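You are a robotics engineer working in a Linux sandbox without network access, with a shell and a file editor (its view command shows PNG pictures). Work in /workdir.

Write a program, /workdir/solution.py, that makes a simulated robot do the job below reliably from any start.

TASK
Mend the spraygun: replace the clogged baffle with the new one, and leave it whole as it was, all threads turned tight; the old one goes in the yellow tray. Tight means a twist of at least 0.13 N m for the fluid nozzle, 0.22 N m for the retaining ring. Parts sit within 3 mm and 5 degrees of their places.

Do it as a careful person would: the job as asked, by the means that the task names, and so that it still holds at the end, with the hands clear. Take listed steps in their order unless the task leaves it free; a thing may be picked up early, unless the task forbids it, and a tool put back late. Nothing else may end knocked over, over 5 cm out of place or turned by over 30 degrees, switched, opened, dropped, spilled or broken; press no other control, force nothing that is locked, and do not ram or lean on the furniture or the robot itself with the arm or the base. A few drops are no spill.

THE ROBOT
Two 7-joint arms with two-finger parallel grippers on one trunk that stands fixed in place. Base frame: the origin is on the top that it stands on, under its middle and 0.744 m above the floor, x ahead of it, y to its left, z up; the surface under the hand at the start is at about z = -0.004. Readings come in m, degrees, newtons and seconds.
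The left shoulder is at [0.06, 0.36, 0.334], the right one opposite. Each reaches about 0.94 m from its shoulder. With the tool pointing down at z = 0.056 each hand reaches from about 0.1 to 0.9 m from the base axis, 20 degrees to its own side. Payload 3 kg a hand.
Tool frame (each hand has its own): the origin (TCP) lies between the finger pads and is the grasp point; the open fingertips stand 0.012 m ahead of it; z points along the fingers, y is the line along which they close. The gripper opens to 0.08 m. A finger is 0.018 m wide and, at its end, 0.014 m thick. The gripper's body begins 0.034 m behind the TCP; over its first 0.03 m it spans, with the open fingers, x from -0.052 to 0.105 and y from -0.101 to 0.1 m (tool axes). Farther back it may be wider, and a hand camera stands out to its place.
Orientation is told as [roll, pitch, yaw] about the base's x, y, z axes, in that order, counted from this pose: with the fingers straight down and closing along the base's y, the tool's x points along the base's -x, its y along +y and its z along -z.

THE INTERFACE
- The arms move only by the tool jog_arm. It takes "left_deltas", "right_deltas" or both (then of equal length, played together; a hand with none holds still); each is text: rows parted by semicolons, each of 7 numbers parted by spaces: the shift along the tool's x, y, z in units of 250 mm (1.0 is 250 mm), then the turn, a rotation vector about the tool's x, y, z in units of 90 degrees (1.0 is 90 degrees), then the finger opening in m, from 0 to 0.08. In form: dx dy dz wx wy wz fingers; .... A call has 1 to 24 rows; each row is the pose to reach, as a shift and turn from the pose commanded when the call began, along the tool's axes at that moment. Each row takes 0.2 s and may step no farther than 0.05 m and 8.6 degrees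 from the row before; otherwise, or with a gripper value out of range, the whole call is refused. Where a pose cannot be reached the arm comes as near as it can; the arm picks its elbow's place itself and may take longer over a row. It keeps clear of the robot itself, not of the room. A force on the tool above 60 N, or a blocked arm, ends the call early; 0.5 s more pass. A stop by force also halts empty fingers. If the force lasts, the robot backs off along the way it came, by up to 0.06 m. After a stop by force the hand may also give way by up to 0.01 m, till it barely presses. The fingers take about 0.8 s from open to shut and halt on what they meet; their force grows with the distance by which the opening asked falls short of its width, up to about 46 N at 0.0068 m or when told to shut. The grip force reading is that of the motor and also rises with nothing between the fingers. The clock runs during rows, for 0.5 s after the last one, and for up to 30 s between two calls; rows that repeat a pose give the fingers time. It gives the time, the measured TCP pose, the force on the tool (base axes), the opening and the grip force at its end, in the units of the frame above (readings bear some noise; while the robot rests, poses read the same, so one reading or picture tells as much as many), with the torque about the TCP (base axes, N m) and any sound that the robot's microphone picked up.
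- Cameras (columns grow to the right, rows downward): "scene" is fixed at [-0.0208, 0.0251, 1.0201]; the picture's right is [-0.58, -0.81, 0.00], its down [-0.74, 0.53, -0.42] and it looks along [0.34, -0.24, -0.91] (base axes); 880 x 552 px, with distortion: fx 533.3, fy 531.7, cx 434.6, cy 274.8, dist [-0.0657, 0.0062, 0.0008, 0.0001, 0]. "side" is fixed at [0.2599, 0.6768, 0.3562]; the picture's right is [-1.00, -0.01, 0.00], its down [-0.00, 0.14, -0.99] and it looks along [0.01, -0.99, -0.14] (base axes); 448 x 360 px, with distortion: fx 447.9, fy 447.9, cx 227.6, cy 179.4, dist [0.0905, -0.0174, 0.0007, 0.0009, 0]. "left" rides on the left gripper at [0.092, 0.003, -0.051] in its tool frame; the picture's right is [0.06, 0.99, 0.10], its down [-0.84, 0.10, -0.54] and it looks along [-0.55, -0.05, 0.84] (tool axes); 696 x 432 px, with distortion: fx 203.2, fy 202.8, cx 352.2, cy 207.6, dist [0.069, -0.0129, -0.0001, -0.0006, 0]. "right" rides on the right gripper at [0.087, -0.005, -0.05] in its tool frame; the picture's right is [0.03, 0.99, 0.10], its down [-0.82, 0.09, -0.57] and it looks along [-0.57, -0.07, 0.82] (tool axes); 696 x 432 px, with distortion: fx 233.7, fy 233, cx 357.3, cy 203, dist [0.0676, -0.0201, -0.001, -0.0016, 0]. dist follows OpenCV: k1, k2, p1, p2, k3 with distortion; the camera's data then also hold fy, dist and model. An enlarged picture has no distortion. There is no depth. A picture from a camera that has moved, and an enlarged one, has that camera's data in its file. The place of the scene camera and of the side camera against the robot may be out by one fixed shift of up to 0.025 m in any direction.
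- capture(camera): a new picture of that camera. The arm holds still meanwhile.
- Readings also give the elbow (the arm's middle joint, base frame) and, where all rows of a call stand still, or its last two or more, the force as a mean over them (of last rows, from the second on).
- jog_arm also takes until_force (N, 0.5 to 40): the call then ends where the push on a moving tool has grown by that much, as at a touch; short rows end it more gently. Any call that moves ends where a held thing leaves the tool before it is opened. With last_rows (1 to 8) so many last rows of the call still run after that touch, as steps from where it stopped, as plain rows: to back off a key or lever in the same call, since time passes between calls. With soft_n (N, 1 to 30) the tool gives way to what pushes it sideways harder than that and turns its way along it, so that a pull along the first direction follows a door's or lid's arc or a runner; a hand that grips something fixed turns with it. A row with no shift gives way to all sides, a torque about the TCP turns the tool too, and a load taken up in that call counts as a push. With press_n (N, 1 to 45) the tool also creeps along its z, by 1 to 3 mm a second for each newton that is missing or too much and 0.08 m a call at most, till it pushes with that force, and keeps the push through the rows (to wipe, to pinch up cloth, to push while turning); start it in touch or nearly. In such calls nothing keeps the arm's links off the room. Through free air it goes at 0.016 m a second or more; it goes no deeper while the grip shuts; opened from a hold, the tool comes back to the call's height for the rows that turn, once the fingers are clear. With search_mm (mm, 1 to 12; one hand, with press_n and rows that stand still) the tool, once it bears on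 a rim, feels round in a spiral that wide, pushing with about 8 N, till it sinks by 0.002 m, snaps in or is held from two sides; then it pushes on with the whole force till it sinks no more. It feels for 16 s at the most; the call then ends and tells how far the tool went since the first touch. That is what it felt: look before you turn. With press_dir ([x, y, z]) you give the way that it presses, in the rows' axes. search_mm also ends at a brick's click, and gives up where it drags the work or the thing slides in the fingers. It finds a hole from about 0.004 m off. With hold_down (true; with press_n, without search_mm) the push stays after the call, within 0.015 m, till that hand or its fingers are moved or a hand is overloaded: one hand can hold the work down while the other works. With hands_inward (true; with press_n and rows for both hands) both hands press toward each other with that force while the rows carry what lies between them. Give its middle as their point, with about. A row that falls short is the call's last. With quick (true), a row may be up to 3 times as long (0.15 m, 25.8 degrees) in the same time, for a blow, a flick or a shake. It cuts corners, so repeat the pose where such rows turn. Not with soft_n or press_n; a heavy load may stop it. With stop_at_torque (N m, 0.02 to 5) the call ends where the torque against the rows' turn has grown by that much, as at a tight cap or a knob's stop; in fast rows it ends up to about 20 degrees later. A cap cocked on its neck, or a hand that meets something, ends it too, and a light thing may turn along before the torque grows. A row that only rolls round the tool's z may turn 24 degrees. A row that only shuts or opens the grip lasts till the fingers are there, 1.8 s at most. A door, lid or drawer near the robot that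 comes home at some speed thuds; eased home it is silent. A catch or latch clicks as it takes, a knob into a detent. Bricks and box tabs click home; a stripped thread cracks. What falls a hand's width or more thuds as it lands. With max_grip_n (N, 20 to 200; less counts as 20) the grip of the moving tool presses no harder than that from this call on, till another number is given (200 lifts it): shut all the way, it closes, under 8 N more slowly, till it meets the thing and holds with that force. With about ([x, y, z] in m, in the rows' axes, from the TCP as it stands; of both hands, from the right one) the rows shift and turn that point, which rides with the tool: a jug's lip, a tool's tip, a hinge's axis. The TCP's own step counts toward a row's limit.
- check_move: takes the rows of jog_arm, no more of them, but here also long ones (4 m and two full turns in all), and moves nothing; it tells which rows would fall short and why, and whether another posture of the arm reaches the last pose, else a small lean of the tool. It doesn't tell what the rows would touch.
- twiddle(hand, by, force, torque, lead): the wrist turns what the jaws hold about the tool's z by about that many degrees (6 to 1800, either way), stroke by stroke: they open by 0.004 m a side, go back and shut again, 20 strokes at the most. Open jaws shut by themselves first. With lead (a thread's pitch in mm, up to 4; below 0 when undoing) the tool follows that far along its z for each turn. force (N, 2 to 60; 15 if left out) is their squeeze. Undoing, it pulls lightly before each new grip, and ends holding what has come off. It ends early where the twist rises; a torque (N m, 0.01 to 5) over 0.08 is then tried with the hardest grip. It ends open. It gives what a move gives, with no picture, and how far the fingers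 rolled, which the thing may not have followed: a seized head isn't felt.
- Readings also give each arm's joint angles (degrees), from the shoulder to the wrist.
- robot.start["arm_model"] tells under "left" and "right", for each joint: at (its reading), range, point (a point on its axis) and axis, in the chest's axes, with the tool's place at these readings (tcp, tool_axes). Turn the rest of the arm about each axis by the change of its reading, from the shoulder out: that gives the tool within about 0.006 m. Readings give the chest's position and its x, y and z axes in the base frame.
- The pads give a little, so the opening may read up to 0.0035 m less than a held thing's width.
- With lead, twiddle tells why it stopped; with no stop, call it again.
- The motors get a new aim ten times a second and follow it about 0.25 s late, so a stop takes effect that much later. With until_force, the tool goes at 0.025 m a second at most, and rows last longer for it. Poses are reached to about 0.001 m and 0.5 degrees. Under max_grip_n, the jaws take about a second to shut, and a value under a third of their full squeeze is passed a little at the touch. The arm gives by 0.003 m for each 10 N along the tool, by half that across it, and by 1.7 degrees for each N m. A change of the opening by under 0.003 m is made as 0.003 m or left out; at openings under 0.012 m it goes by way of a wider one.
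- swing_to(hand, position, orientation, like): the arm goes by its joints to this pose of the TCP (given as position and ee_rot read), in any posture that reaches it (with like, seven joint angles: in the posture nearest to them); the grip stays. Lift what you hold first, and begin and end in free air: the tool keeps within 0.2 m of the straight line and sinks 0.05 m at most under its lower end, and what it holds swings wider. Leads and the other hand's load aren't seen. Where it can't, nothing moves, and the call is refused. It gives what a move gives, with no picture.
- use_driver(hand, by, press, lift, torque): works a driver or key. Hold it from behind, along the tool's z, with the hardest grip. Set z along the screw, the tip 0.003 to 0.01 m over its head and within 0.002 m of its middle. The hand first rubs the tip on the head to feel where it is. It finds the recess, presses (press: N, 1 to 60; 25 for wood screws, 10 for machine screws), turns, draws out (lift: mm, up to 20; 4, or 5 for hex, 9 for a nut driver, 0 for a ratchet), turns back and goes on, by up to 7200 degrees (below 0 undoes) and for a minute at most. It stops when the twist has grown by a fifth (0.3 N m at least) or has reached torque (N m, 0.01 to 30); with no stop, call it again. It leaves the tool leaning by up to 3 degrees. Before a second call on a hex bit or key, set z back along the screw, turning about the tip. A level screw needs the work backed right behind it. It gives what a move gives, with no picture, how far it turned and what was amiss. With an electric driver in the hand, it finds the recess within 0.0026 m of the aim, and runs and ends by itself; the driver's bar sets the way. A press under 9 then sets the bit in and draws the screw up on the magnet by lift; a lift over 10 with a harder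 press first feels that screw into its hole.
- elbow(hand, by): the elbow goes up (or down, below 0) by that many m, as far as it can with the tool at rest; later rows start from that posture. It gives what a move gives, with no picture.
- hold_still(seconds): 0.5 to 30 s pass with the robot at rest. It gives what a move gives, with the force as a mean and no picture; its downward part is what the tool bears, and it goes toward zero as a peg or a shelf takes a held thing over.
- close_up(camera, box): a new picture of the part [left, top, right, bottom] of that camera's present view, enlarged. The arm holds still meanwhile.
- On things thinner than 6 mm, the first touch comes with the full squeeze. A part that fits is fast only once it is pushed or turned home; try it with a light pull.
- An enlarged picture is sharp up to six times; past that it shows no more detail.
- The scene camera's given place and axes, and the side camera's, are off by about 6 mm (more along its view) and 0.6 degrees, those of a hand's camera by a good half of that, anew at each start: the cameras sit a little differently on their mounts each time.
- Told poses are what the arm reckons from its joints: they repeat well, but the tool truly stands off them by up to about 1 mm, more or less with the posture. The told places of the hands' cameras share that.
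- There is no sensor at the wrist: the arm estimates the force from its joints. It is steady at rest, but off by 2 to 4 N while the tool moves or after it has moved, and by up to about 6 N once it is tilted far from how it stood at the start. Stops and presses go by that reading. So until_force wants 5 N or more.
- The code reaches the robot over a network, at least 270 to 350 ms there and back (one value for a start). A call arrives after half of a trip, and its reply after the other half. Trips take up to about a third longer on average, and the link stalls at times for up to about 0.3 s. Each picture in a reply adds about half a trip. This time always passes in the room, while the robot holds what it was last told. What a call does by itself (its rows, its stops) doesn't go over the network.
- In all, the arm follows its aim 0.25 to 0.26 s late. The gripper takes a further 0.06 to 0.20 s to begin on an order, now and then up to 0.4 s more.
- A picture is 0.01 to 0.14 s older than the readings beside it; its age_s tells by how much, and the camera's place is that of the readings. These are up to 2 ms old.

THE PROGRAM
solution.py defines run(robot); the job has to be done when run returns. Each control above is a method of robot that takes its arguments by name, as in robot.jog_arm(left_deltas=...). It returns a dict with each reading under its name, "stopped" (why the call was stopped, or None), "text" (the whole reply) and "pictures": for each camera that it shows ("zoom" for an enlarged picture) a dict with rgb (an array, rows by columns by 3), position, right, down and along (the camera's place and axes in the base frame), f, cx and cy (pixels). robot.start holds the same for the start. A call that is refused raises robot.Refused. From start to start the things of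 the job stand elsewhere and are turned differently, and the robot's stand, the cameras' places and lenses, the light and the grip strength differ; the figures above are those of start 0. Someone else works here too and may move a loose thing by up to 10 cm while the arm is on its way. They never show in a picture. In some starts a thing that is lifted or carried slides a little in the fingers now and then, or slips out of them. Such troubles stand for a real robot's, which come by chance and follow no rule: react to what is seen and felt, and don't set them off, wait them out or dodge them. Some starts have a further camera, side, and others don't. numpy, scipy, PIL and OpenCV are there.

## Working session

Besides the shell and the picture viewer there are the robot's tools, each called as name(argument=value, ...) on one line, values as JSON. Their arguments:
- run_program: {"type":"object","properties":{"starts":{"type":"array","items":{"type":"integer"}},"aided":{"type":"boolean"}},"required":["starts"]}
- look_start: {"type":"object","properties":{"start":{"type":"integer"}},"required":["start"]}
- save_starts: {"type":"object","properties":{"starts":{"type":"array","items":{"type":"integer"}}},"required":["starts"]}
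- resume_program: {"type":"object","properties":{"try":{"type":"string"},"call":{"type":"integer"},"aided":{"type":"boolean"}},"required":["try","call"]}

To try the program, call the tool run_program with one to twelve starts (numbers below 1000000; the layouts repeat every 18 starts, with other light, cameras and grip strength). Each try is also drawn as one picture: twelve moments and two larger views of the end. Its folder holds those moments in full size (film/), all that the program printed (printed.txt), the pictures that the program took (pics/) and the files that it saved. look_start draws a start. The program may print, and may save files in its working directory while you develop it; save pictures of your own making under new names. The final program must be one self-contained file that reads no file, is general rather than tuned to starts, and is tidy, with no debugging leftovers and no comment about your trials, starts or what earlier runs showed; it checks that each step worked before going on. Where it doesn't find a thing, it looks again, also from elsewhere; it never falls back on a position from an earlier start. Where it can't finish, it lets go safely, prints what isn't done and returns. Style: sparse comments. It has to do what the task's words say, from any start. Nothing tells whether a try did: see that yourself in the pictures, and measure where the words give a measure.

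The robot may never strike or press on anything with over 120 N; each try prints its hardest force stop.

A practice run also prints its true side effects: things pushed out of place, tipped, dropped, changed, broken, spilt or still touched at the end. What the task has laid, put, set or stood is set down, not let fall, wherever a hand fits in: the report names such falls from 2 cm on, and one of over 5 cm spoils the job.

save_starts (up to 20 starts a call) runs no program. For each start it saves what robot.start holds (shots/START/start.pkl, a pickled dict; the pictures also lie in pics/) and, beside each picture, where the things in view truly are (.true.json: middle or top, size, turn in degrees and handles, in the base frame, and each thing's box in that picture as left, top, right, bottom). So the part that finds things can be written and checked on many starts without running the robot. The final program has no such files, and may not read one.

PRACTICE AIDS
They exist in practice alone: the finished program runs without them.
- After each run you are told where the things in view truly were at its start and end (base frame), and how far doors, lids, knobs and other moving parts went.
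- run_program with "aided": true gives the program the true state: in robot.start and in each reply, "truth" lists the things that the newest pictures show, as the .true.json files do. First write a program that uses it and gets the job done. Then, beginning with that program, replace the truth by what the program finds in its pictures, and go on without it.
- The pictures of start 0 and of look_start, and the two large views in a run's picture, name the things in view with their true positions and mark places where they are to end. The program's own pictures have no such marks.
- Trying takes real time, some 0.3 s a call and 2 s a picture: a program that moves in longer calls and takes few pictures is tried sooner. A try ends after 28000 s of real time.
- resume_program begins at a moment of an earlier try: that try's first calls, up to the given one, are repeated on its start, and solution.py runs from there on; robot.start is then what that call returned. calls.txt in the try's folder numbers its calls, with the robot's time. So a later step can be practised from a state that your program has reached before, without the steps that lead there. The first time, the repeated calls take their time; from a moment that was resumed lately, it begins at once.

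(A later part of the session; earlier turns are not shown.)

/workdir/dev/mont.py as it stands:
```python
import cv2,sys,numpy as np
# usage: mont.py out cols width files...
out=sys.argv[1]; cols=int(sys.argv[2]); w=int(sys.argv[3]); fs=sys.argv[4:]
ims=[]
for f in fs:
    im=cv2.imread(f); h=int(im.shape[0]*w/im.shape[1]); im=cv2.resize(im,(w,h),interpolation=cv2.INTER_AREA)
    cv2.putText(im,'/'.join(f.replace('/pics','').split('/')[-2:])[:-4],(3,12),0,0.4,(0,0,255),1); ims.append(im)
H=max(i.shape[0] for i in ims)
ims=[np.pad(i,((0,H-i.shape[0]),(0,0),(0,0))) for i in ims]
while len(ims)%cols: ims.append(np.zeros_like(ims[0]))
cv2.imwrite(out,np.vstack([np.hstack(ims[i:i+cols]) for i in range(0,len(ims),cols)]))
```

```bash
cd /workdir && ls runs/050_start63* | head -30; d=$(ls -d runs/050_start63); cat $d/printed.txt | head -40; head -60 $d/debug.txt | cut -c1-200; cat dev/debug.py | head -120
```

```text
calls.txt
debug.txt
film
film.png
fit
log.pkl
pics
printed.txt
solution.py
done: find the gun
done: find the new baffle
the retaining ring slipped out of the fingers; trying again
the left arm was stopped: stopped in row 23 (left hand): the force on the tool passed its limit at 125 N (the readings are from after the stop); the commanded pose is now the measured one; trying again
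the left arm was stopped: stopped in row 24 (left hand): the force on the tool passed its limit at 133 N (the readings are from after the stop); the commanded pose is now the measured one; trying again
the left arm was stopped: stopped in row 24 (left hand): the force on the tool passed its limit at 127 N (the readings are from after the stop); the commanded pose is now the measured one; trying again
the left arm was stopped: stopped in row 24 (left hand): the force on the tool passed its limit at 99 N (the readings are from after the stop); the commanded pose is now the measured one; trying again
the left arm was stopped: stopped in row 24 (left hand): the force on the tool passed its limit at 120 N (the readings are from after the stop); the commanded pose is now the measured one; trying again
the left arm was stopped: stopped in row 24 (left hand): the force on the tool passed its limit at 110 N (the readings are from after the stop); the commanded pose is now the measured one; trying again
the left arm was stopped: stopped in row 24 (left hand): the force on the tool passed its limit at 138 N (the readings are from after the stop); the commanded pose is now the measured one; trying again
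the left arm was stopped: stopped in row 24 (left hand): the force on the tool passed its limit at 134 N (the readings are from after the stop); the commanded pose is now the measured one; trying again
the left arm was stopped: stopped in row 24 (left hand): the force on the tool passed its limit at 86 N (the readings are from after the stop); the commanded pose is now the measured one; trying again
stopped: the retaining ring could not be brought to its place
not done: take the retaining ring off; take the air cap off; take the fluid nozzle out; put the clogged baffle in the tray; fit the new baffle; fit and tighten the fluid nozzle; fit the air cap; fit and tighten the retaining ring; see that the clogged baffle is in the tray
[14] sight_head head sup 0.58 o [206.7  75.6 140.2] d [-5.  10.9 -3.6] lean 0.0 yaw 89.4 s 1.000 rng 0.69 n 72 t 3.6
[15] align_scene head sup 0.46 o [189.2  85.7 134.2] d [-17.5  10.1  -6. ] lean 0.0 yaw 85.0 s 1.000 rng 0.77 n 1 t 0.4
[23] sight_head head sup 0.65 o [201.4  92.1 135.4] d [-7.4 15.7 -8.5] lean 0.0 yaw 89.9 s 1.000 rng 0.21 n 72 t 3.5
[26] sight_head head sup 0.63 o [201.9  90.4 133.5] d [ -6.    1.3 -10.3] lean 0.0 yaw 88.7 s 1.000 rng 0.15 n 72 t 3.4
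[29] sight_head head sup 0.63 o [199.7  93.4 134.2] d [-4.5 -5.2 -9.6] lean 0.0 yaw 88.0 s 1.000 rng 0.15 n 72 t 3.6
[32] sight_head head sup 0.67 o [197.   90.8 133.5] d [  5.4  -3.5 -10.3] lean 0.0 yaw 89.3 s 1.000 rng 0.15 n 72 t 3.6
[32] measure_head left 2 (array([199.4,  90.8, 130. ]), np.float64(88.2), np.float64(1.028)) [ 1.2 -1.1  2.  -0.   0.2  0.4] t 15.2
[39] sight_head head sup 0.63 o [200.3  88.5 136.4] d [-5.6 15.  -7.5] lean 0.0 yaw 88.5 s 1.000 rng 0.21 n 72 t 3.6
[42] sight_head head sup 0.65 o [198.6  89.6 134.5] d [ 4.   3.2 -9.3] lean 0.0 yaw 89.3 s 1.000 rng 0.15 n 72 t 3.5
[45] sight_head head sup 0.63 o [200.9  89.4 134.4] d [-1.3  6.3 -9.5] lean 0.0 yaw 88.7 s 1.000 rng 0.15 n 72 t 3.5
[48] sight_head head sup 0.66 o [200.5  92.2 134.7] d [-6.2 -2.1 -9.1] lean 0.0 yaw 88.8 s 1.000 rng 0.15 n 72 t 3.3
[48] measure_head right 2 (array([199.7,  90.7, 131.7]), np.float64(88.8), np.float64(1.022)) [-1.2  5.1  2.4  0.3  0.5  0.1] t 15.0
[57] align_scene head sup 0.54 o [209.1  75.9 134.4] d [  9.5 -14.8   3.5] lean 0.0 yaw 89.2 s 1.025 rng 0.77 n 1 t 0.5
[60] find_tray True (array([  74. , -170. ,    2.5]), 24) t 1.5
[61] sight_loose block sup 0.84 o [310.8 252.9   4.8] d [ 0.8 10.9 -0. ] lean 0.2 yaw 88.5 s 1.025 rng 0.57 n 12 t 0.3
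[61] take_stock table -9.5 gun -91.5 [-5.3 -8.   0.   0.   0.   0. ] easel [(array([ 443.7, -170.8,   81.4]), -84)] t 44.1
[61] ## done: find the gun
[64] find_tray True (array([  74. , -170. ,    2.5]), 24) t 1.5
[65] sight_loose baffle sup 0.73 o [131.5 -45.9  -9.5] d [-0.5  0.1  0. ] lean 0.7 yaw 14.0 s 1.025 rng 0.89 n 27 t 0.6
[71] sight_loose baffle sup 0.74 o [132.5 -43.2  -9.5] d [1.1 2.7 0.1] lean 0.8 yaw 14.0 s 1.025 rng 0.15 n 27 t 0.7
[71] ## done: find the new baffle
[74] sight_on_gun ring sup 0.65 o [199.7  90.4 123.6] d [ 0.1 -0.3 -0.9] lean 0.5 yaw 85.6 s 1.025 rng 0.20 n 10 t 0.7
[78] reach_for retaining ring right 0 0.0 [199.6  90.5 146.9 120.    0. ] [ 61.6  -4.2  11.3 140.7   1.1  43.4 -47.8]
[79] sight_on_gun ring sup 0.63 o [199.5  90.5 123.9] d [-0.2 -0.2 -0.6] lean 0.4 yaw 89.2 s 1.025 rng 0.17 n 10 t 0.7
[83] twiddle right {'by': -1080, 'force': 60, 'lead': -1.25} (681.0, '') [199.6  90.3 149.7] w 58.3
[84] twiddle right {'by': -1080, 'force': 60, 'lead': -1.25} (370.0, 'it has come off its thread and is still held') [199.9  91.4 156.4] w 38.3
[86] sight_in_hand ring sup 0.58 o [-0.7  0.4 24.3] d [-1.1  0.4  1. ] lean 0.1 yaw -60.3 s 1.025 rng 0.11 n 21 t 0.6
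[86] look_in_hand => o [ 0.3  0.  23.8] lean -0.2
[88] INJECTED DROP [273.6 121.6 235.1]
[89] ## the retaining ring slipped out of the fingers; trying again
[95] sight_loose ring sup 0.01 o [273.8 168.   10.3] d [-0.3 46.2 19.8] lean 90.0 yaw 178.0 s 1.025 rng 0.23 n 26 t 1.0
[99] sight_loose ring sup 0.14 o [636.9 181.2  -9.5] d [-23.1  -0.8   0. ] lean 0.8 yaw -0.0 s 1.025 rng 0.47 n 26 t 1.0
[100] sight_loose ring sup 0.06 o [525.1 523.1  10.4] d [11.1 47.1 19.9] lean 90.9 yaw -152.7 s 1.025 rng 0.59 n 26 t 0.9
[101] sight_loose ring sup 0.06 o [574.2 532.1  -9.5] d [-1.8  0.1  0. ] lean 0.4 yaw -0.0 s 1.025 rng 0.64 n 26 t 1.0
[108] sight_loose ring sup 0.03 o [676.4 164.4  10.4] d [ 16.4 -17.6  19.9] lean 90.1 yaw 87.5 s 1.025 rng 0.17 n 26 t 0.9
[116] find_tray True (array([  74. , -170. ,    2.5]), 24) t 1.5
[117] sight_loose ring sup 0.29 o [377.7 -38.8  10.9] d [23.7  7.2 20.4] lean 92.8 yaw -73.9 s 1.025 rng 0.96 n 26 t 0.9
[118] sight_loose ring sup 0.16 o [564.9 553.9  14.5] d [-23.1   1.9  24. ] lean 179.9 yaw 180.0 s 1.025 rng 1.21 n 26 t 0.8
[119] sight_loose ring sup 0.22 o [391.5 -68.5  10.3] d [-20.5   9.5  19.9] lean 90.1 yaw 22.5 s 1.025 rng 0.98 n 26 t 0.9
[120] sight_loose ring sup 0.04 o [556.7 524.7  -9.5] d [2.7 2.7 0. ] lean 0.1 yaw -0.0 s 1.025 rng 0.54 n 26 t 0.9
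[121] sight_loose ring sup 0.13 o [639.  624.6  10.5] d [-17.    8.6  20. ] lean 90.8 yaw 174.9 s 1.025 rng 1.29 n 26 t 0.9
[122] sight_loose ring sup 0.13 o [ 400.8 -156.1   10.5] d [  4.8 -12.1  20. ] lean 91.0 yaw -178.4 s 1.025 rng 0.99 n 26 t 0.9
[123] sight_loose ring sup 0.13 o [ 642.8 -617.3   10.3] d [-15.2  34.7  19.9] lean 90.1 yaw -103.6 s 1.025 rng 1.23 n 26 t 0.9
[128] find_tray True (array([  76. , -168. ,    2.5]), 24) t 1.5
[129] sight_loose ring sup 0.08 o [534.9 495.1  10.2] d [  8.9 -18.9  19.7] lean 89.3 yaw -97.5 s 1.025 rng 0.53 n 26 t 1.0
[130] sight_loose ring sup 0.06 o [605.4 642.   10.4] d [27.4 22.  19.9] lean 90.5 yaw -92.7 s 1.025 rng 1.05 n 26 t 0.8
[131] sight_loose ring sup 0.29 o [377.6 -38.7  10.8] d [23.6  5.3 20.3] lean 92.5 yaw 80.6 s 1.025 rng 0.96 n 26 t 0.9
[132] sight_loose ring sup 0.17 o [565.1 553.5  14.5] d [-22.9   1.5  24. ] lean 179.8 yaw -180.0 s 1.025 rng 1.21 n 26 t 0.9
[133] sight_loose ring sup 0.21 o [391.6 -68.5  10.3] d [-18.4   9.5  19.9] lean 90.2 yaw 22.7 s 1.025 rng 0.98 n 26 t 0.8
[134] sight_loose ring sup 0.04 o [530.6 593.2  10.3] d [-7.4 15.2 19.9] lean 90.1 yaw -27.5 s 1.025 rng 0.58 n 26 t 1.0
[135] sight_loose ring sup 0.12 o [524.7 490.1  10.3] d [ 6.7 20.1 19.8] lean 89.8 yaw -73.3 s 1.025 rng 0.91 n 26 t 0.9
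[136] sight_loose ring sup 0.13 o [639.  624.5  10.5] d [-15.    8.5  20. ] lean 90.8 yaw 174.5 s 1.025 rng 1.29 n 26 t 0.8
[140] ## the left arm was stopped: stopped in row 23 (left hand): the force on the tool passed its limit at 125 N (the readings are from after the stop); the commanded pose is now the measured one; tr
[141] sight_loose ring sup 0.10 o [540.  502.9  10.1] d [ 14.  -11.1  19.6] lean 89.0 yaw 9.3 s 1.025 rng 0.20 n 26 t 0.9
[145] sight_loose ring sup 0.07 o [618.8 555.6  10.5] d [34.8  3.6 20. ] lean 90.8 yaw -67.8 s 1.025 rng 0.24 n 26 t 0.9
[146] sight_loose ring sup 0.18 o [576.6 555.8  -9.6] d [-5.4 -4.2 -0. ] lean 0.2 yaw -0.0 s 1.025 rng 1.22 n 26 t 0.8
[147] sight_loose ring sup 0.14 o [540.2 483.5  10.6] d [-15.8   5.5  20.1] lean 91.6 yaw 1.7 s 1.025 rng 0.20 n 26 t 1.0
[148] sight_loose ring sup 0.07 o [622.8 555.   10.7] d [38.8  3.  20.2] lean 91.9 yaw -154.5 s 1.025 rng 0.24 n 26 t 1.0
[155] find_tray True (array([  74. , -170. ,    2.5]), 24) t 1.5
[156] sight_loose ring sup 0.16 o [574.7 556.   14.5] d [-21.3   0.   24. ] lean 179.7 yaw -180.0 s 1.025 rng 1.22 n 26 t 0.8
import time as _time, os as _os
np.set_printoptions(precision=1,suppress=True,linewidth=200)
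_os.makedirs('fit',exist_ok=True)
_dbg=open('debug.txt','w'); _R=[None]
def _say(*a): print('[%d]'%_R[0].n,*a,file=_dbg,flush=True)
_print=print
def print(*a,**k):
    _print(*a,**k)
    if 'file' not in k: _say('##',*a)
_spot=spot
def spot(view,guesses,colour,within,normal,give,twists,screens=()):
    t=_time.process_time(); r=_spot(view,guesses,colour,within,normal,give,twists,screens); b=r.body
    name={id(RING_SHAPE):'ring',id(CAP_SHAPE):'cap',id(NOZZLE_SHAPE):'nozzle',id(BAFFLE_SHAPE):'baffle',id(BLOCK_SHAPE):'block'}.get(id(b.shape),'head')
    import sys; who=sys._getframe(1).f_code.co_name
    _say(who,name,'sup %.2f'%r.support,'o',b.origin*1000,'d',(b.origin-guesses[0].origin)*1000,'lean %.1f yaw %.1f s %.3f rng %.2f n %d t %.1f'%(upright_tilt(b) if 'hand' in who else b.lean,b.yaw,b.scale,view.range_to(b.middle),len(guesses),_time.process_time()-t))
    e=r.edges; im=np.clip(e.view.rgb,0,255).astype(np.uint8)[...,::-1]; k=400/im.shape[0]
    im=cv2.resize(im,(400,400),interpolation=cv2.INTER_CUBIC); uv,n=e.of_body(b,screens)
    if len(uv):
        for p,q in zip((uv+.5)*k-.5,e.across(uv,n,np.linspace(-1,1,5)).max(1)): cv2.circle(im,(int(p[0]*16),int(p[1]*16)),8,(0,255,0) if q>.4 else (0,0,255),-1,cv2.LINE_AA,4)
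    cv2.putText(im,'%.2f'%r.support,(3,395),0,0.6,(255,0,255),2)
    cv2.imwrite('fit/%04d_%s_%s.jpg'%(_R[0].n,name,who.split('_')[-1]),im)
    _R[0].note('spot',name=name,who=who,support=r.support,body=(b.origin,b.axes,b.scale),cam=(view.origin,view.axes,view.grey),guess=(guesses[0].origin,guesses[0].axes))
    return r
def _trace(cls,name,fmt):
    f=getattr(cls,name)
    def g(self,*a,**k):
        t=_time.process_time(); r=f(self,*a,**k)
        m=fmt(self,a,k,r)
        if m is not None: _say(name,*m,*(['t %.1f'%(_time.process_time()-t)] if _time.process_time()-t>1 else []))
        return r
    setattr(cls,name,g)
_P=lambda p:np.r_[p[:3]*1000,p[3:]]
_trace(Arm,'twiddle',lambda s,a,k,r:(s.side,k,r,s.point*1000,'w %.1f'%(s.width*1000)))
_trace(Arm,'shut',lambda s,a,k,r:(s.side,'w %.1f'%(r*1000),s.read('grip_force'),s.point*1000))
_trace(Arm,'feel',lambda s,a,k,r:(s.side,'TOUCH',(s.point-a[0][:3])*1000,s.read('force')) if r else None)
_trace(Job,'lower',lambda s,a,k,r:(type(a[1]).__name__,r,'off',(a[0].point-a[2][:3])*1000,_P(a[2])))
_trace(Job,'reach_for',lambda s,a,k,r:(a[0].name,r.arm.side,round(r.cost),r.short,_P(r.way[-1]),r.arm.joints))
_trace(Eyes,'measure_head',lambda s,a,k,r:(a[0].side,len(a[1]),r and (r.origin*1000,round(r.yaw,1),round(r.scale,3)),_P(a[0].camera.correction)))
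_trace(Eyes,'take_stock',lambda s,a,k,r:('table %.1f gun %.1f'%(s.bench.table*1000,s.bench.gun.yaw),_P(s.cameras[0].correction),'easel',[(e.centre*1000,round(bearing(e.axes[:,0]))) for e in s.bench.easel[1:]]))
_trace(Bench,'find_tray',lambda s,a,k,r:(r,r and (s.tray.centre*1000,round(bearing(s.tray.axes[:,0])))))
_trace(Hands,'travel',lambda s,a,k,r:None if r else ('FAILED',a[0].side,_P(s.failures[-1][1]),_R[0].last['text'][:200] if 'short' in _R[0].last['text'] else 'model'))
_trace(Arm,'can_follow',lambda s,a,k,r:None if r else (s.side,_P(a[0][-1]),len(a[0]),_R[0].last['text'].split('(',1)[-1][:80]))
_trace(Job,'carry',lambda s,a,k,r:(type(r.place).__name__,round(r.cost),_P(r.way[-1])))
_trace(Eyes,'look_in_hand',lambda s,a,k,r:('=> o',a[0].load.hold.origin*1000,'lean %.1f'%upright_tilt(a[0].load.hold)))
def run(robot):
    _R[0]=_Logged(robot); _run(_R[0]); _say('cpu',_time.process_time())
_trace(Job,'fetch',lambda s,a,k,r:(a[0].name,))
```

```bash
cd /workdir && ls runs/050_start63/pics | head -80 | tr '\n' ' '; cat dev/rd.py | head -60; cat dev/replay.py | head -80
```

```text
000_left.json 000_left.png 000_right.json 000_right.png 000_scene.json 000_scene.png 000_side.json 000_side.png 005_scene.json 005_scene.png 006_left.json 006_left.png 007_right.json 007_right.png 008_zoom.json 008_zoom.png 009_zoom.json 009_zoom.png 010_zoom.json 010_zoom.png 011_zoom.json 011_zoom.png 012_scene.json 012_scene.png 013_left.json 013_left.png 014_right.json 014_right.png 015_zoom.json 015_zoom.png 016_zoom.json 016_zoom.png 018_scene.json 018_scene.png 019_left.json 019_left.png 020_right.json 020_right.png 027_zoom.json 027_zoom.png 031_zoom.json 031_zoom.png 035_zoom.json 035_zoom.png 039_zoom.json 039_zoom.png 049_zoom.json 049_zoom.png 053_zoom.json 053_zoom.png 057_zoom.json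 057_zoom.png 061_zoom.json 061_zoom.png 068_scene.json 068_scene.png 069_left.json 069_left.png 070_right.json 070_right.png 071_zoom.json 071_zoom.png 072_scene.json 072_scene.png 073_left.json 073_left.png 074_right.json 074_right.png 075_zoom.json 075_zoom.png 077_scene.json 077_scene.png 078_left.json 078_left.png 079_right.json 079_right.png 080_zoom.json 080_zoom.png 088_zoom.json 088_zoom.png import pickle,glob,cv2,numpy as np,sys
sys.path.insert(0,'/workdir/dev')
def load(folder):
    out=[]
    with open(folder+'/log.pkl','rb') as f:
        while True:
            try: name,kw,r=pickle.load(f)
            except EOFError: break
            out.append((name,kw,r))
    return out
def dec(r):
    r=dict(r); r['pictures']={c:{**p,'rgb':cv2.imdecode(p['rgb'],1) if p['rgb'].ndim<3 else p['rgb']} for c,p in r.get('pictures',{}).items()}
    return r
def folders(pat): return sorted(glob.glob('/workdir/runs/'+pat),key=lambda s:int(s.split('start')[-1]))
COL=folders('019_*')+folders('020_*')+folders('021_*')
def tagged(log):
    """(tag, kw, readings, reply) for each picture call"""
    rd={}; tag=None; tk={}; out=[]
    for name,kw,r in log:
        if name=='note': tag,tk=r,kw; continue
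        if isinstance(r,dict):
            rd.update({k:v for k,v in r.items() if k.startswith(('left_','right_'))})
            if name in('capture','close_up'): out.append((tag,tk,dict(rd),kw,r))
    return out
def truth(log):
    T={}
    for name,kw,r in log:
        if isinstance(r,dict):
            for t in r.get('truth',[]) or []: T.setdefault(t['name'],t)
    return T
class FakeRobot:
    class Refused(Exception): pass
    def __init__(s,log): s.start=dec(log[0][2])
def draw(edges,body=None,screens=(),k=2,text=None,pts=None):
    im=np.clip(edges.view.rgb,0,255).astype(np.uint8)[...,::-1]
    im=cv2.resize(im,None,fx=k,fy=k,interpolation=cv2.INTER_CUBIC)
    if body is not None:
        uv,n=edges.of_body(body,screens)
        if len(uv):
            s=edges.across(uv,n,np.linspace(-1,1,5)).max(1)
            for p,q in zip((uv+.5)*k-.5,s): cv2.circle(im,(int(round(p[0]*16)),int(round(p[1]*16))),10,(0,255,0) if q>.4 else (0,0,255),-1,cv2.LINE_AA,4)
    if text: cv2.putText(im,text,(3,14),0,0.5,(255,0,255),1)
    return im
def sheet(ims,cols,out='/workdir/pics/m.jpg',w=None):
    if w: ims=[cv2.resize(i,(w,int(i.shape[0]*w/i.shape[1])),interpolation=cv2.INTER_AREA) for i in ims]
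    H=max(i.shape[0] for i in ims); W=max(i.shape[1] for i in ims)
    ims=[np.pad(i,((0,H-i.shape[0]),(0,W-i.shape[1]),(0,0))) for i in ims]
    while len(ims)%cols: ims.append(np.zeros_like(ims[0]))
    cv2.imwrite(out,np.vstack([np.hstack(ims[i:i+cols]) for i in range(0,len(ims),cols)]))
def vote_map(items,shape,rmax,zlo,zhi,step=0.15,k=4):
    """items: (edges, body, screens)"""
    import sol
    rs=np.arange(0.5,rmax,step); zs=np.arange(zlo,zhi,step); ang=np.radians(np.arange(0,360,10.))
    acc=np.zeros((len(zs),len(rs))); cnt=acc.copy()
    big=sol.Shape(shape.outlines,lumps=shape.lumps); big.section=cv2.erode(big.section.astype(np.uint8),np.ones((7,7)))>0
    for it in items:
        e,b=it[:2]
        eye=b.local(e.view.origin); a=ang+np.arctan2(eye[1],eye[0])
        P=np.stack([rs[None,:,None]*np.cos(a)+0*zs[:,None,None],rs[None,:,None]*np.sin(a)+0*zs[:,None,None],zs[:,None,None]+0*rs[None,:,None]+0*a],-1)
        Tn=np.broadcast_to(np.stack([-np.sin(a),np.cos(a),0*a],-1),P.shape)
"""Replays a logged run with its own solution.py and dumps the inputs of the vision calls to data/RUN.pkl"""
import sys,types,copy,io; sys.path.insert(0,'/workdir/dev')
from rd import *
SH=['NECK_SHAPE','BAFFLE_SHAPE','NOZZLE_SHAPE','CAP_SHAPE','RING_SHAPE','BLOCK_SHAPE']
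class Done(BaseException): pass
class Replay:
    class Refused(Exception): pass
    def __init__(s,folder): s.f=open(folder+'/log.pkl','rb'); s.start=dec(pickle.load(s.f)[2]); s.n=0; s.truth={}
    def __getattr__(s,name):
        def call(**kw):
            while True:
                try: n,k,r=pickle.load(s.f)
                except EOFError: raise Done
                if n!='note': break
            s.n+=1
            if n!=name: print('diverged at',s.n,n,name); raise Done
            if n=='jog_arm':
                at=s.f.tell()
                try: n2,k2,r2=pickle.load(s.f)
                except EOFError: k2={}
                if any(isinstance(v,str) and v=='0 0 0 0 0 0 0' for v in k2.values()): s.n+=1; r=dict(r2,stopped='the held thing left the tool')
                else: s.f.seek(at)
            if s.n>int(sys.argv[3]) if len(sys.argv)>3 else 0: raise Done
            if isinstance(r,str): raise s.Refused(r)
            s.truth.update({t['name']:t for t in r.get('truth') or []})
            return dec(r)
        return call
def dump(folder):
    m=types.ModuleType('sol'); sys.modules['sol']=m
    exec(open(folder+'/solution.py').read().split('import pickle as _pickle')[0],m.__dict__); m.print=lambda *a:None
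    R=Replay(folder); out=open('/workdir/data/'+folder.split('/')[-1]+'.pkl','wb'); ids={id(getattr(m,k)):k for k in SH}
    class P(pickle.Pickler):
        def persistent_id(s,o):
            if isinstance(o,np.ndarray) and o.dtype==np.uint8 and o.ndim==3: return cv2.imencode('.png',o)[1].tobytes()
            return ids.get(id(o))
    J=m.Job(R); ids[id(J.bench.head.shape)]='head'; m.Job=lambda r:J
    spot=m.spot
    def sp(*a):
        r=spot(*a); fr=sys._getframe(1); part=fr.f_locals.get('part')
        P(out).dump(dict(kind='spot',n=R.n,who=fr.f_code.co_name,part=part and part.name,args=a,support=r.support,body=r.body,prior=part and (part.body or part.hold),truth=dict(R.truth))); return r
    m.spot=sp
    sv=m.Eyes.survey
    def survey(s,*a):
        v=sv(s,*a)
        if s.bench.ring.body or s.bench.cap.body: P(out).dump(dict(kind='survey',n=R.n,views=v,bench=s.bench,truth=dict(R.truth)))
        return v
    m.Eyes.survey=survey
    try: m.run(R)
    except Done: pass
def records(pat,kind='spot'):
    import sol; head=sol.Bench().head.shape
    class U(pickle.Unpickler):
        def persistent_load(s,k): return cv2.imdecode(np.frombuffer(k,np.uint8),1) if isinstance(k,bytes) else head if k=='head' else getattr(sol,k)
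    for p in sorted(glob.glob('/workdir/data/'+pat+'.pkl')):
        f=open(p,'rb')
        while True:
            try: r=U(f).load()
            except EOFError: break
            if r['kind']==kind: yield dict(r,run=p.split('/')[-1][:-4].replace('start',''))
if __name__=='__main__':
    for n in eval(sys.argv[1]): dump('/workdir/runs/%s_start%d'%(sys.argv[2],n))
```

```bash
cd /workdir && python3 dev/mont.py pics/m.jpg 2 700 runs/050_start63/pics/072_scene.png runs/050_start63/pics/073_left.png runs/050_start63/pics/074_right.png runs/050_start63/pics/000_left.png
```

```text
(no output)
```

View /workdir/pics/m.jpg

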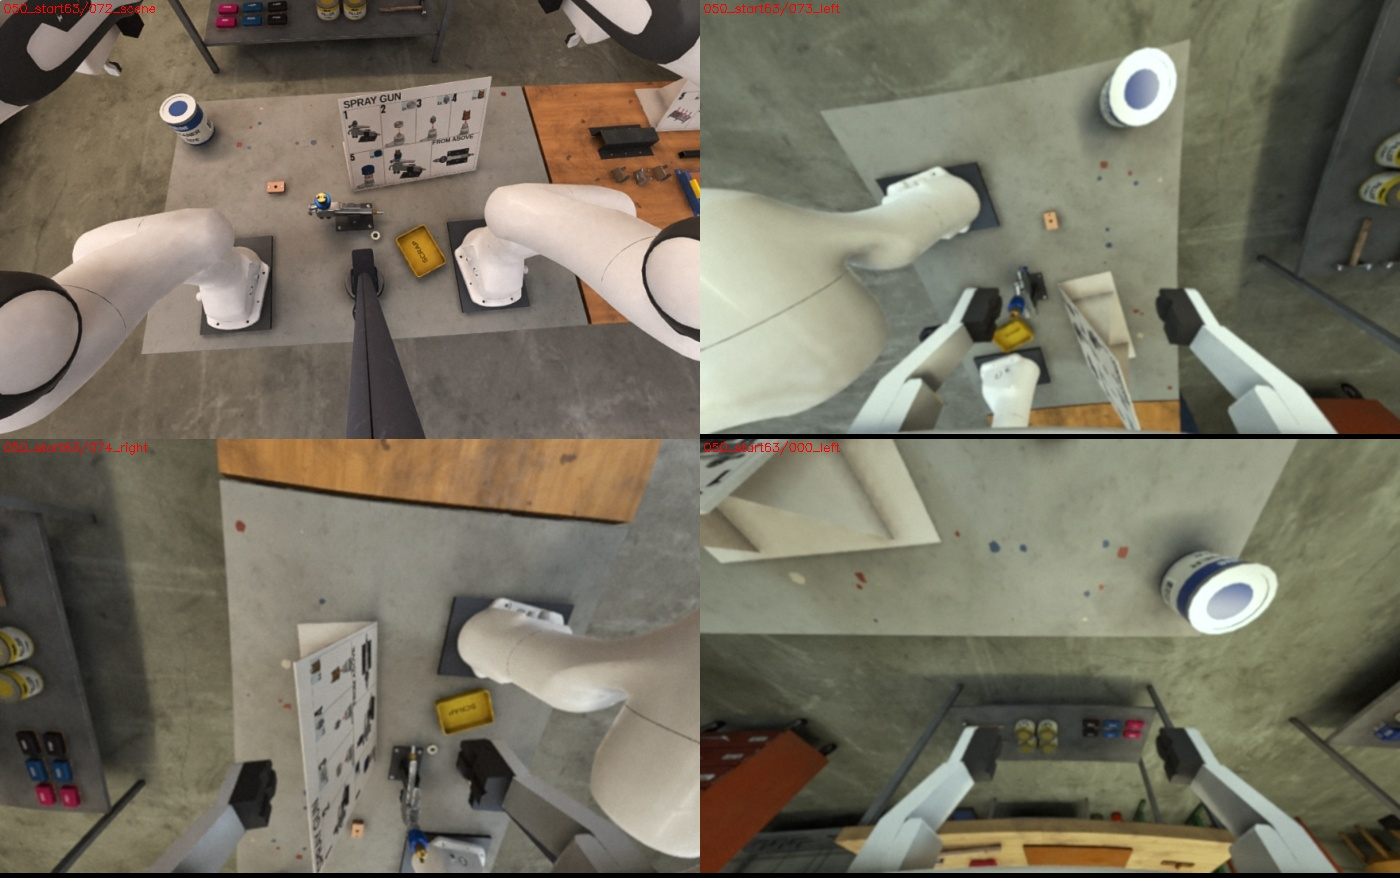

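```bash
cd /workdir; ls data | tr '\n' ' '; du -sh data runs; df -h . | tail -1; grep -n "BARE\|^BLUE\|^class Colour" -A0 dev/src/*.py | head; sed -n '/^class Colour/,/^[A-Z].* = /p' dev/src/*.py | head -40; sed -n '/^class View/,/^class [A-U]/p' dev/src/a_geometry.py | head -90
```

```text
030_start0.pkl 030_start1.pkl 030_start10.pkl 030_start11.pkl 030_start13.pkl 030_start15.pkl 030_start2.pkl 030_start5.pkl 030_start6.pkl 030_start7.pkl 030_start8.pkl 030_start9.pkl 031_start0.pkl 031_start10.pkl 031_start12.pkl 031_start16.pkl 031_start17.pkl 031_start3.pkl 031_start4.pkl 031_start6.pkl 035_start108.pkl 035_start111.pkl 035_start113.pkl 035_start114.pkl 035_start115.pkl 035_start118.pkl 035_start120.pkl 035_start121.pkl 035_start122.pkl 035_start123.pkl 035_start124.pkl 035_start125.pkl 037_start114.pkl 037_start115.pkl 037_start127.pkl 037_start128.pkl 037_start130.pkl 037_start132.pkl 037_start134.pkl 037_start135.pkl 037_start136.pkl 037_start137.pkl 037_start144.pkl 037_start149.pkl 039_start150.pkl 039_start151.pkl 039_start152.pkl 039_start153.pkl 039_start154.pkl 039_start157.pkl 039_start160.pkl 040_start162.pkl 040_start163.pkl 040_start164.pkl 040_start165.pkl 040_start166.pkl 040_start167.pkl 040_start169.pkl 040_start170.pkl 040_start172.pkl 042_start176.pkl 042_start177.pkl 042_start178.pkl 042_start179.pkl 042_start180.pkl 042_start181.pkl 042_start182.pkl 042_start183.pkl 042_start184.pkl 042_start185.pkl 046_start203.pkl 046_start59.pkl 046_start77.pkl 046_start95.pkl looks.bin 2.2G	data
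16G	runs
/dev/vda        252G   21G   62G  25% /
dev/src/b_shapes.py:174:class Colour(namedtuple("Colour", "hue span saturation brightness")):
--
dev/src/b_shapes.py:181:BLUE = Colour(215, 28, (0.42, 1), (0.05, 9))
--
dev/src/b_shapes.py:189:BARE = Colour(0, 180, (0, 0.14), (0.68, 1.25))
--
dev/src/e_bench.py:184:        score = sum(DARK.mask(t).mean(1) - BARE.mask(t).mean(1) for t in tones)
--
dev/src/e_bench.py:195:        bare = np.mean([BARE.mask(t) for t in tones], axis=0, dtype=np.float32)
--
class Colour(namedtuple("Colour", "hue span saturation brightness")):
    def mask(self, tones):
        hue, saturation, brightness = np.moveaxis(tones, -1, 0)
        return ((np.abs(wrap(hue - self.hue)) <= self.span) & (saturation == np.clip(saturation, *self.saturation))
                & (brightness == np.clip(brightness, *self.brightness)))


BLUE = Colour(215, 28, (0.42, 1), (0.05, 9))
class View:
    """A picture with its camera; the columns of axes are right, down and along."""

    def __init__(self, rgb, origin, axes, focal, centre, dist=None, grey=None):
        self.rgb, self.origin, self.axes = rgb, origin, axes
        self.focal, self.centre, self.dist, self.grey = np.asarray(focal), np.asarray(centre), dist, grey

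    @classmethod
    def of(cls, pic):
        axes = Rotation.from_matrix(np.column_stack([pic["right"], pic["down"], pic["along"]])).as_matrix()
        dist = np.array(pic["dist"], float) if pic.get("dist") is not None else None
        return cls(np.asarray(pic["rgb"]), np.array(pic["position"], float), axes,
                   (pic["f"], pic.get("fy", pic["f"])), (pic["cx"], pic["cy"]), dist)

    def placed(self, origin, axes):
        return View(self.rgb, origin, axes, self.focal, self.centre, self.dist, self.grey)

    @property
    def size(self):
        return np.array(self.rgb.shape[1::-1])

    def project(self, points):
        local = (np.asarray(points) - self.origin) @ self.axes
        depth = np.maximum(local[..., 2], 1e-4)
        x, y = local[..., 0] / depth, local[..., 1] / depth
        if self.dist is not None:
            k1, k2, p1, p2, k3 = self.dist
            x, y = np.clip(x, -9, 9), np.clip(y, -9, 9)
            r2 = np.minimum(x * x + y * y, 3.5)
            gain = 1 + r2 * (k1 + r2 * (k2 + r2 * k3))
            x, y = (x * gain + 2 * p1 * x * y + p2 * (r2 + 2 * x * x),
                    y * gain + p1 * (r2 + 2 * y * y) + 2 * p2 * x * y)
        return np.stack([x, y], -1) * self.focal + self.centre

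    def shows(self, points, border=0):
        uv = self.project(points)
        return np.all((uv >= border) & (uv <= self.size - 1 - border), axis=-1)

    def range_to(self, point):
        return np.linalg.norm(point - self.origin)

    def sample(self, points, image=None, border=cv2.BORDER_CONSTANT):
        """Values of the picture (or of an image like it) at a rows x columns array of points."""
        uv = np.clip(self.project(points), -99, 9999).astype(np.float32)
        return cv2.remap(self.rgb if image is None else image, uv, None, cv2.INTER_LINEAR, borderMode=border)

    def tones(self, points):
        """Hue, saturation and brightness at a rows x columns array of points; the table is grey and 1."""
        return cv2.cvtColor((self.sample(points) / self.grey).astype(np.float32), cv2.COLOR_RGB2HSV)

    def without(self, solids):
        """The view with the solids blacked out."""
        rgb = self.rgb.copy()
        for solid in solids:
            points = solid.filling()
            ahead = unit(points - self.origin) @ self.axes[:, 2] > 0.2
            if ahead.sum() > 2:
                cv2.fillConvexPoly(rgb, cv2.convexHull(self.project(points[ahead]).astype(np.int32)), (0, 0, 0))
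        return View(rgb, self.origin, self.axes, self.focal, self.centre, self.dist, self.grey)

    def facing(self, point, half, pixel):
        """The same sight by an ideal camera aimed at the point, with pixels of a given size there."""
        n = 2 * round(half / pixel)
        along = unit(point - self.origin)
        right = unit(np.cross(self.axes[:, 1], along))
        down = np.cross(along, right)
        steps = (np.arange(n) - (n - 1) / 2) * pixel
        plane = point + steps[None, :, None] * right + steps[:, None, None] * down
        shrink = np.linalg.norm(self.project(point + right * pixel) - self.project(point))
        image = self.rgb.astype(np.float32)
        if shrink > 1.2:
            image = cv2.GaussianBlur(image, (0, 0), 0.4 * min(shrink, 12))
        return View(self.sample(plane, image, cv2.BORDER_REPLICATE), self.origin,
                    np.column_stack([right, down, along]), [self.range_to(point) / pixel] * 2,
                    [(n - 1) / 2] * 2, grey=self.grey)
```

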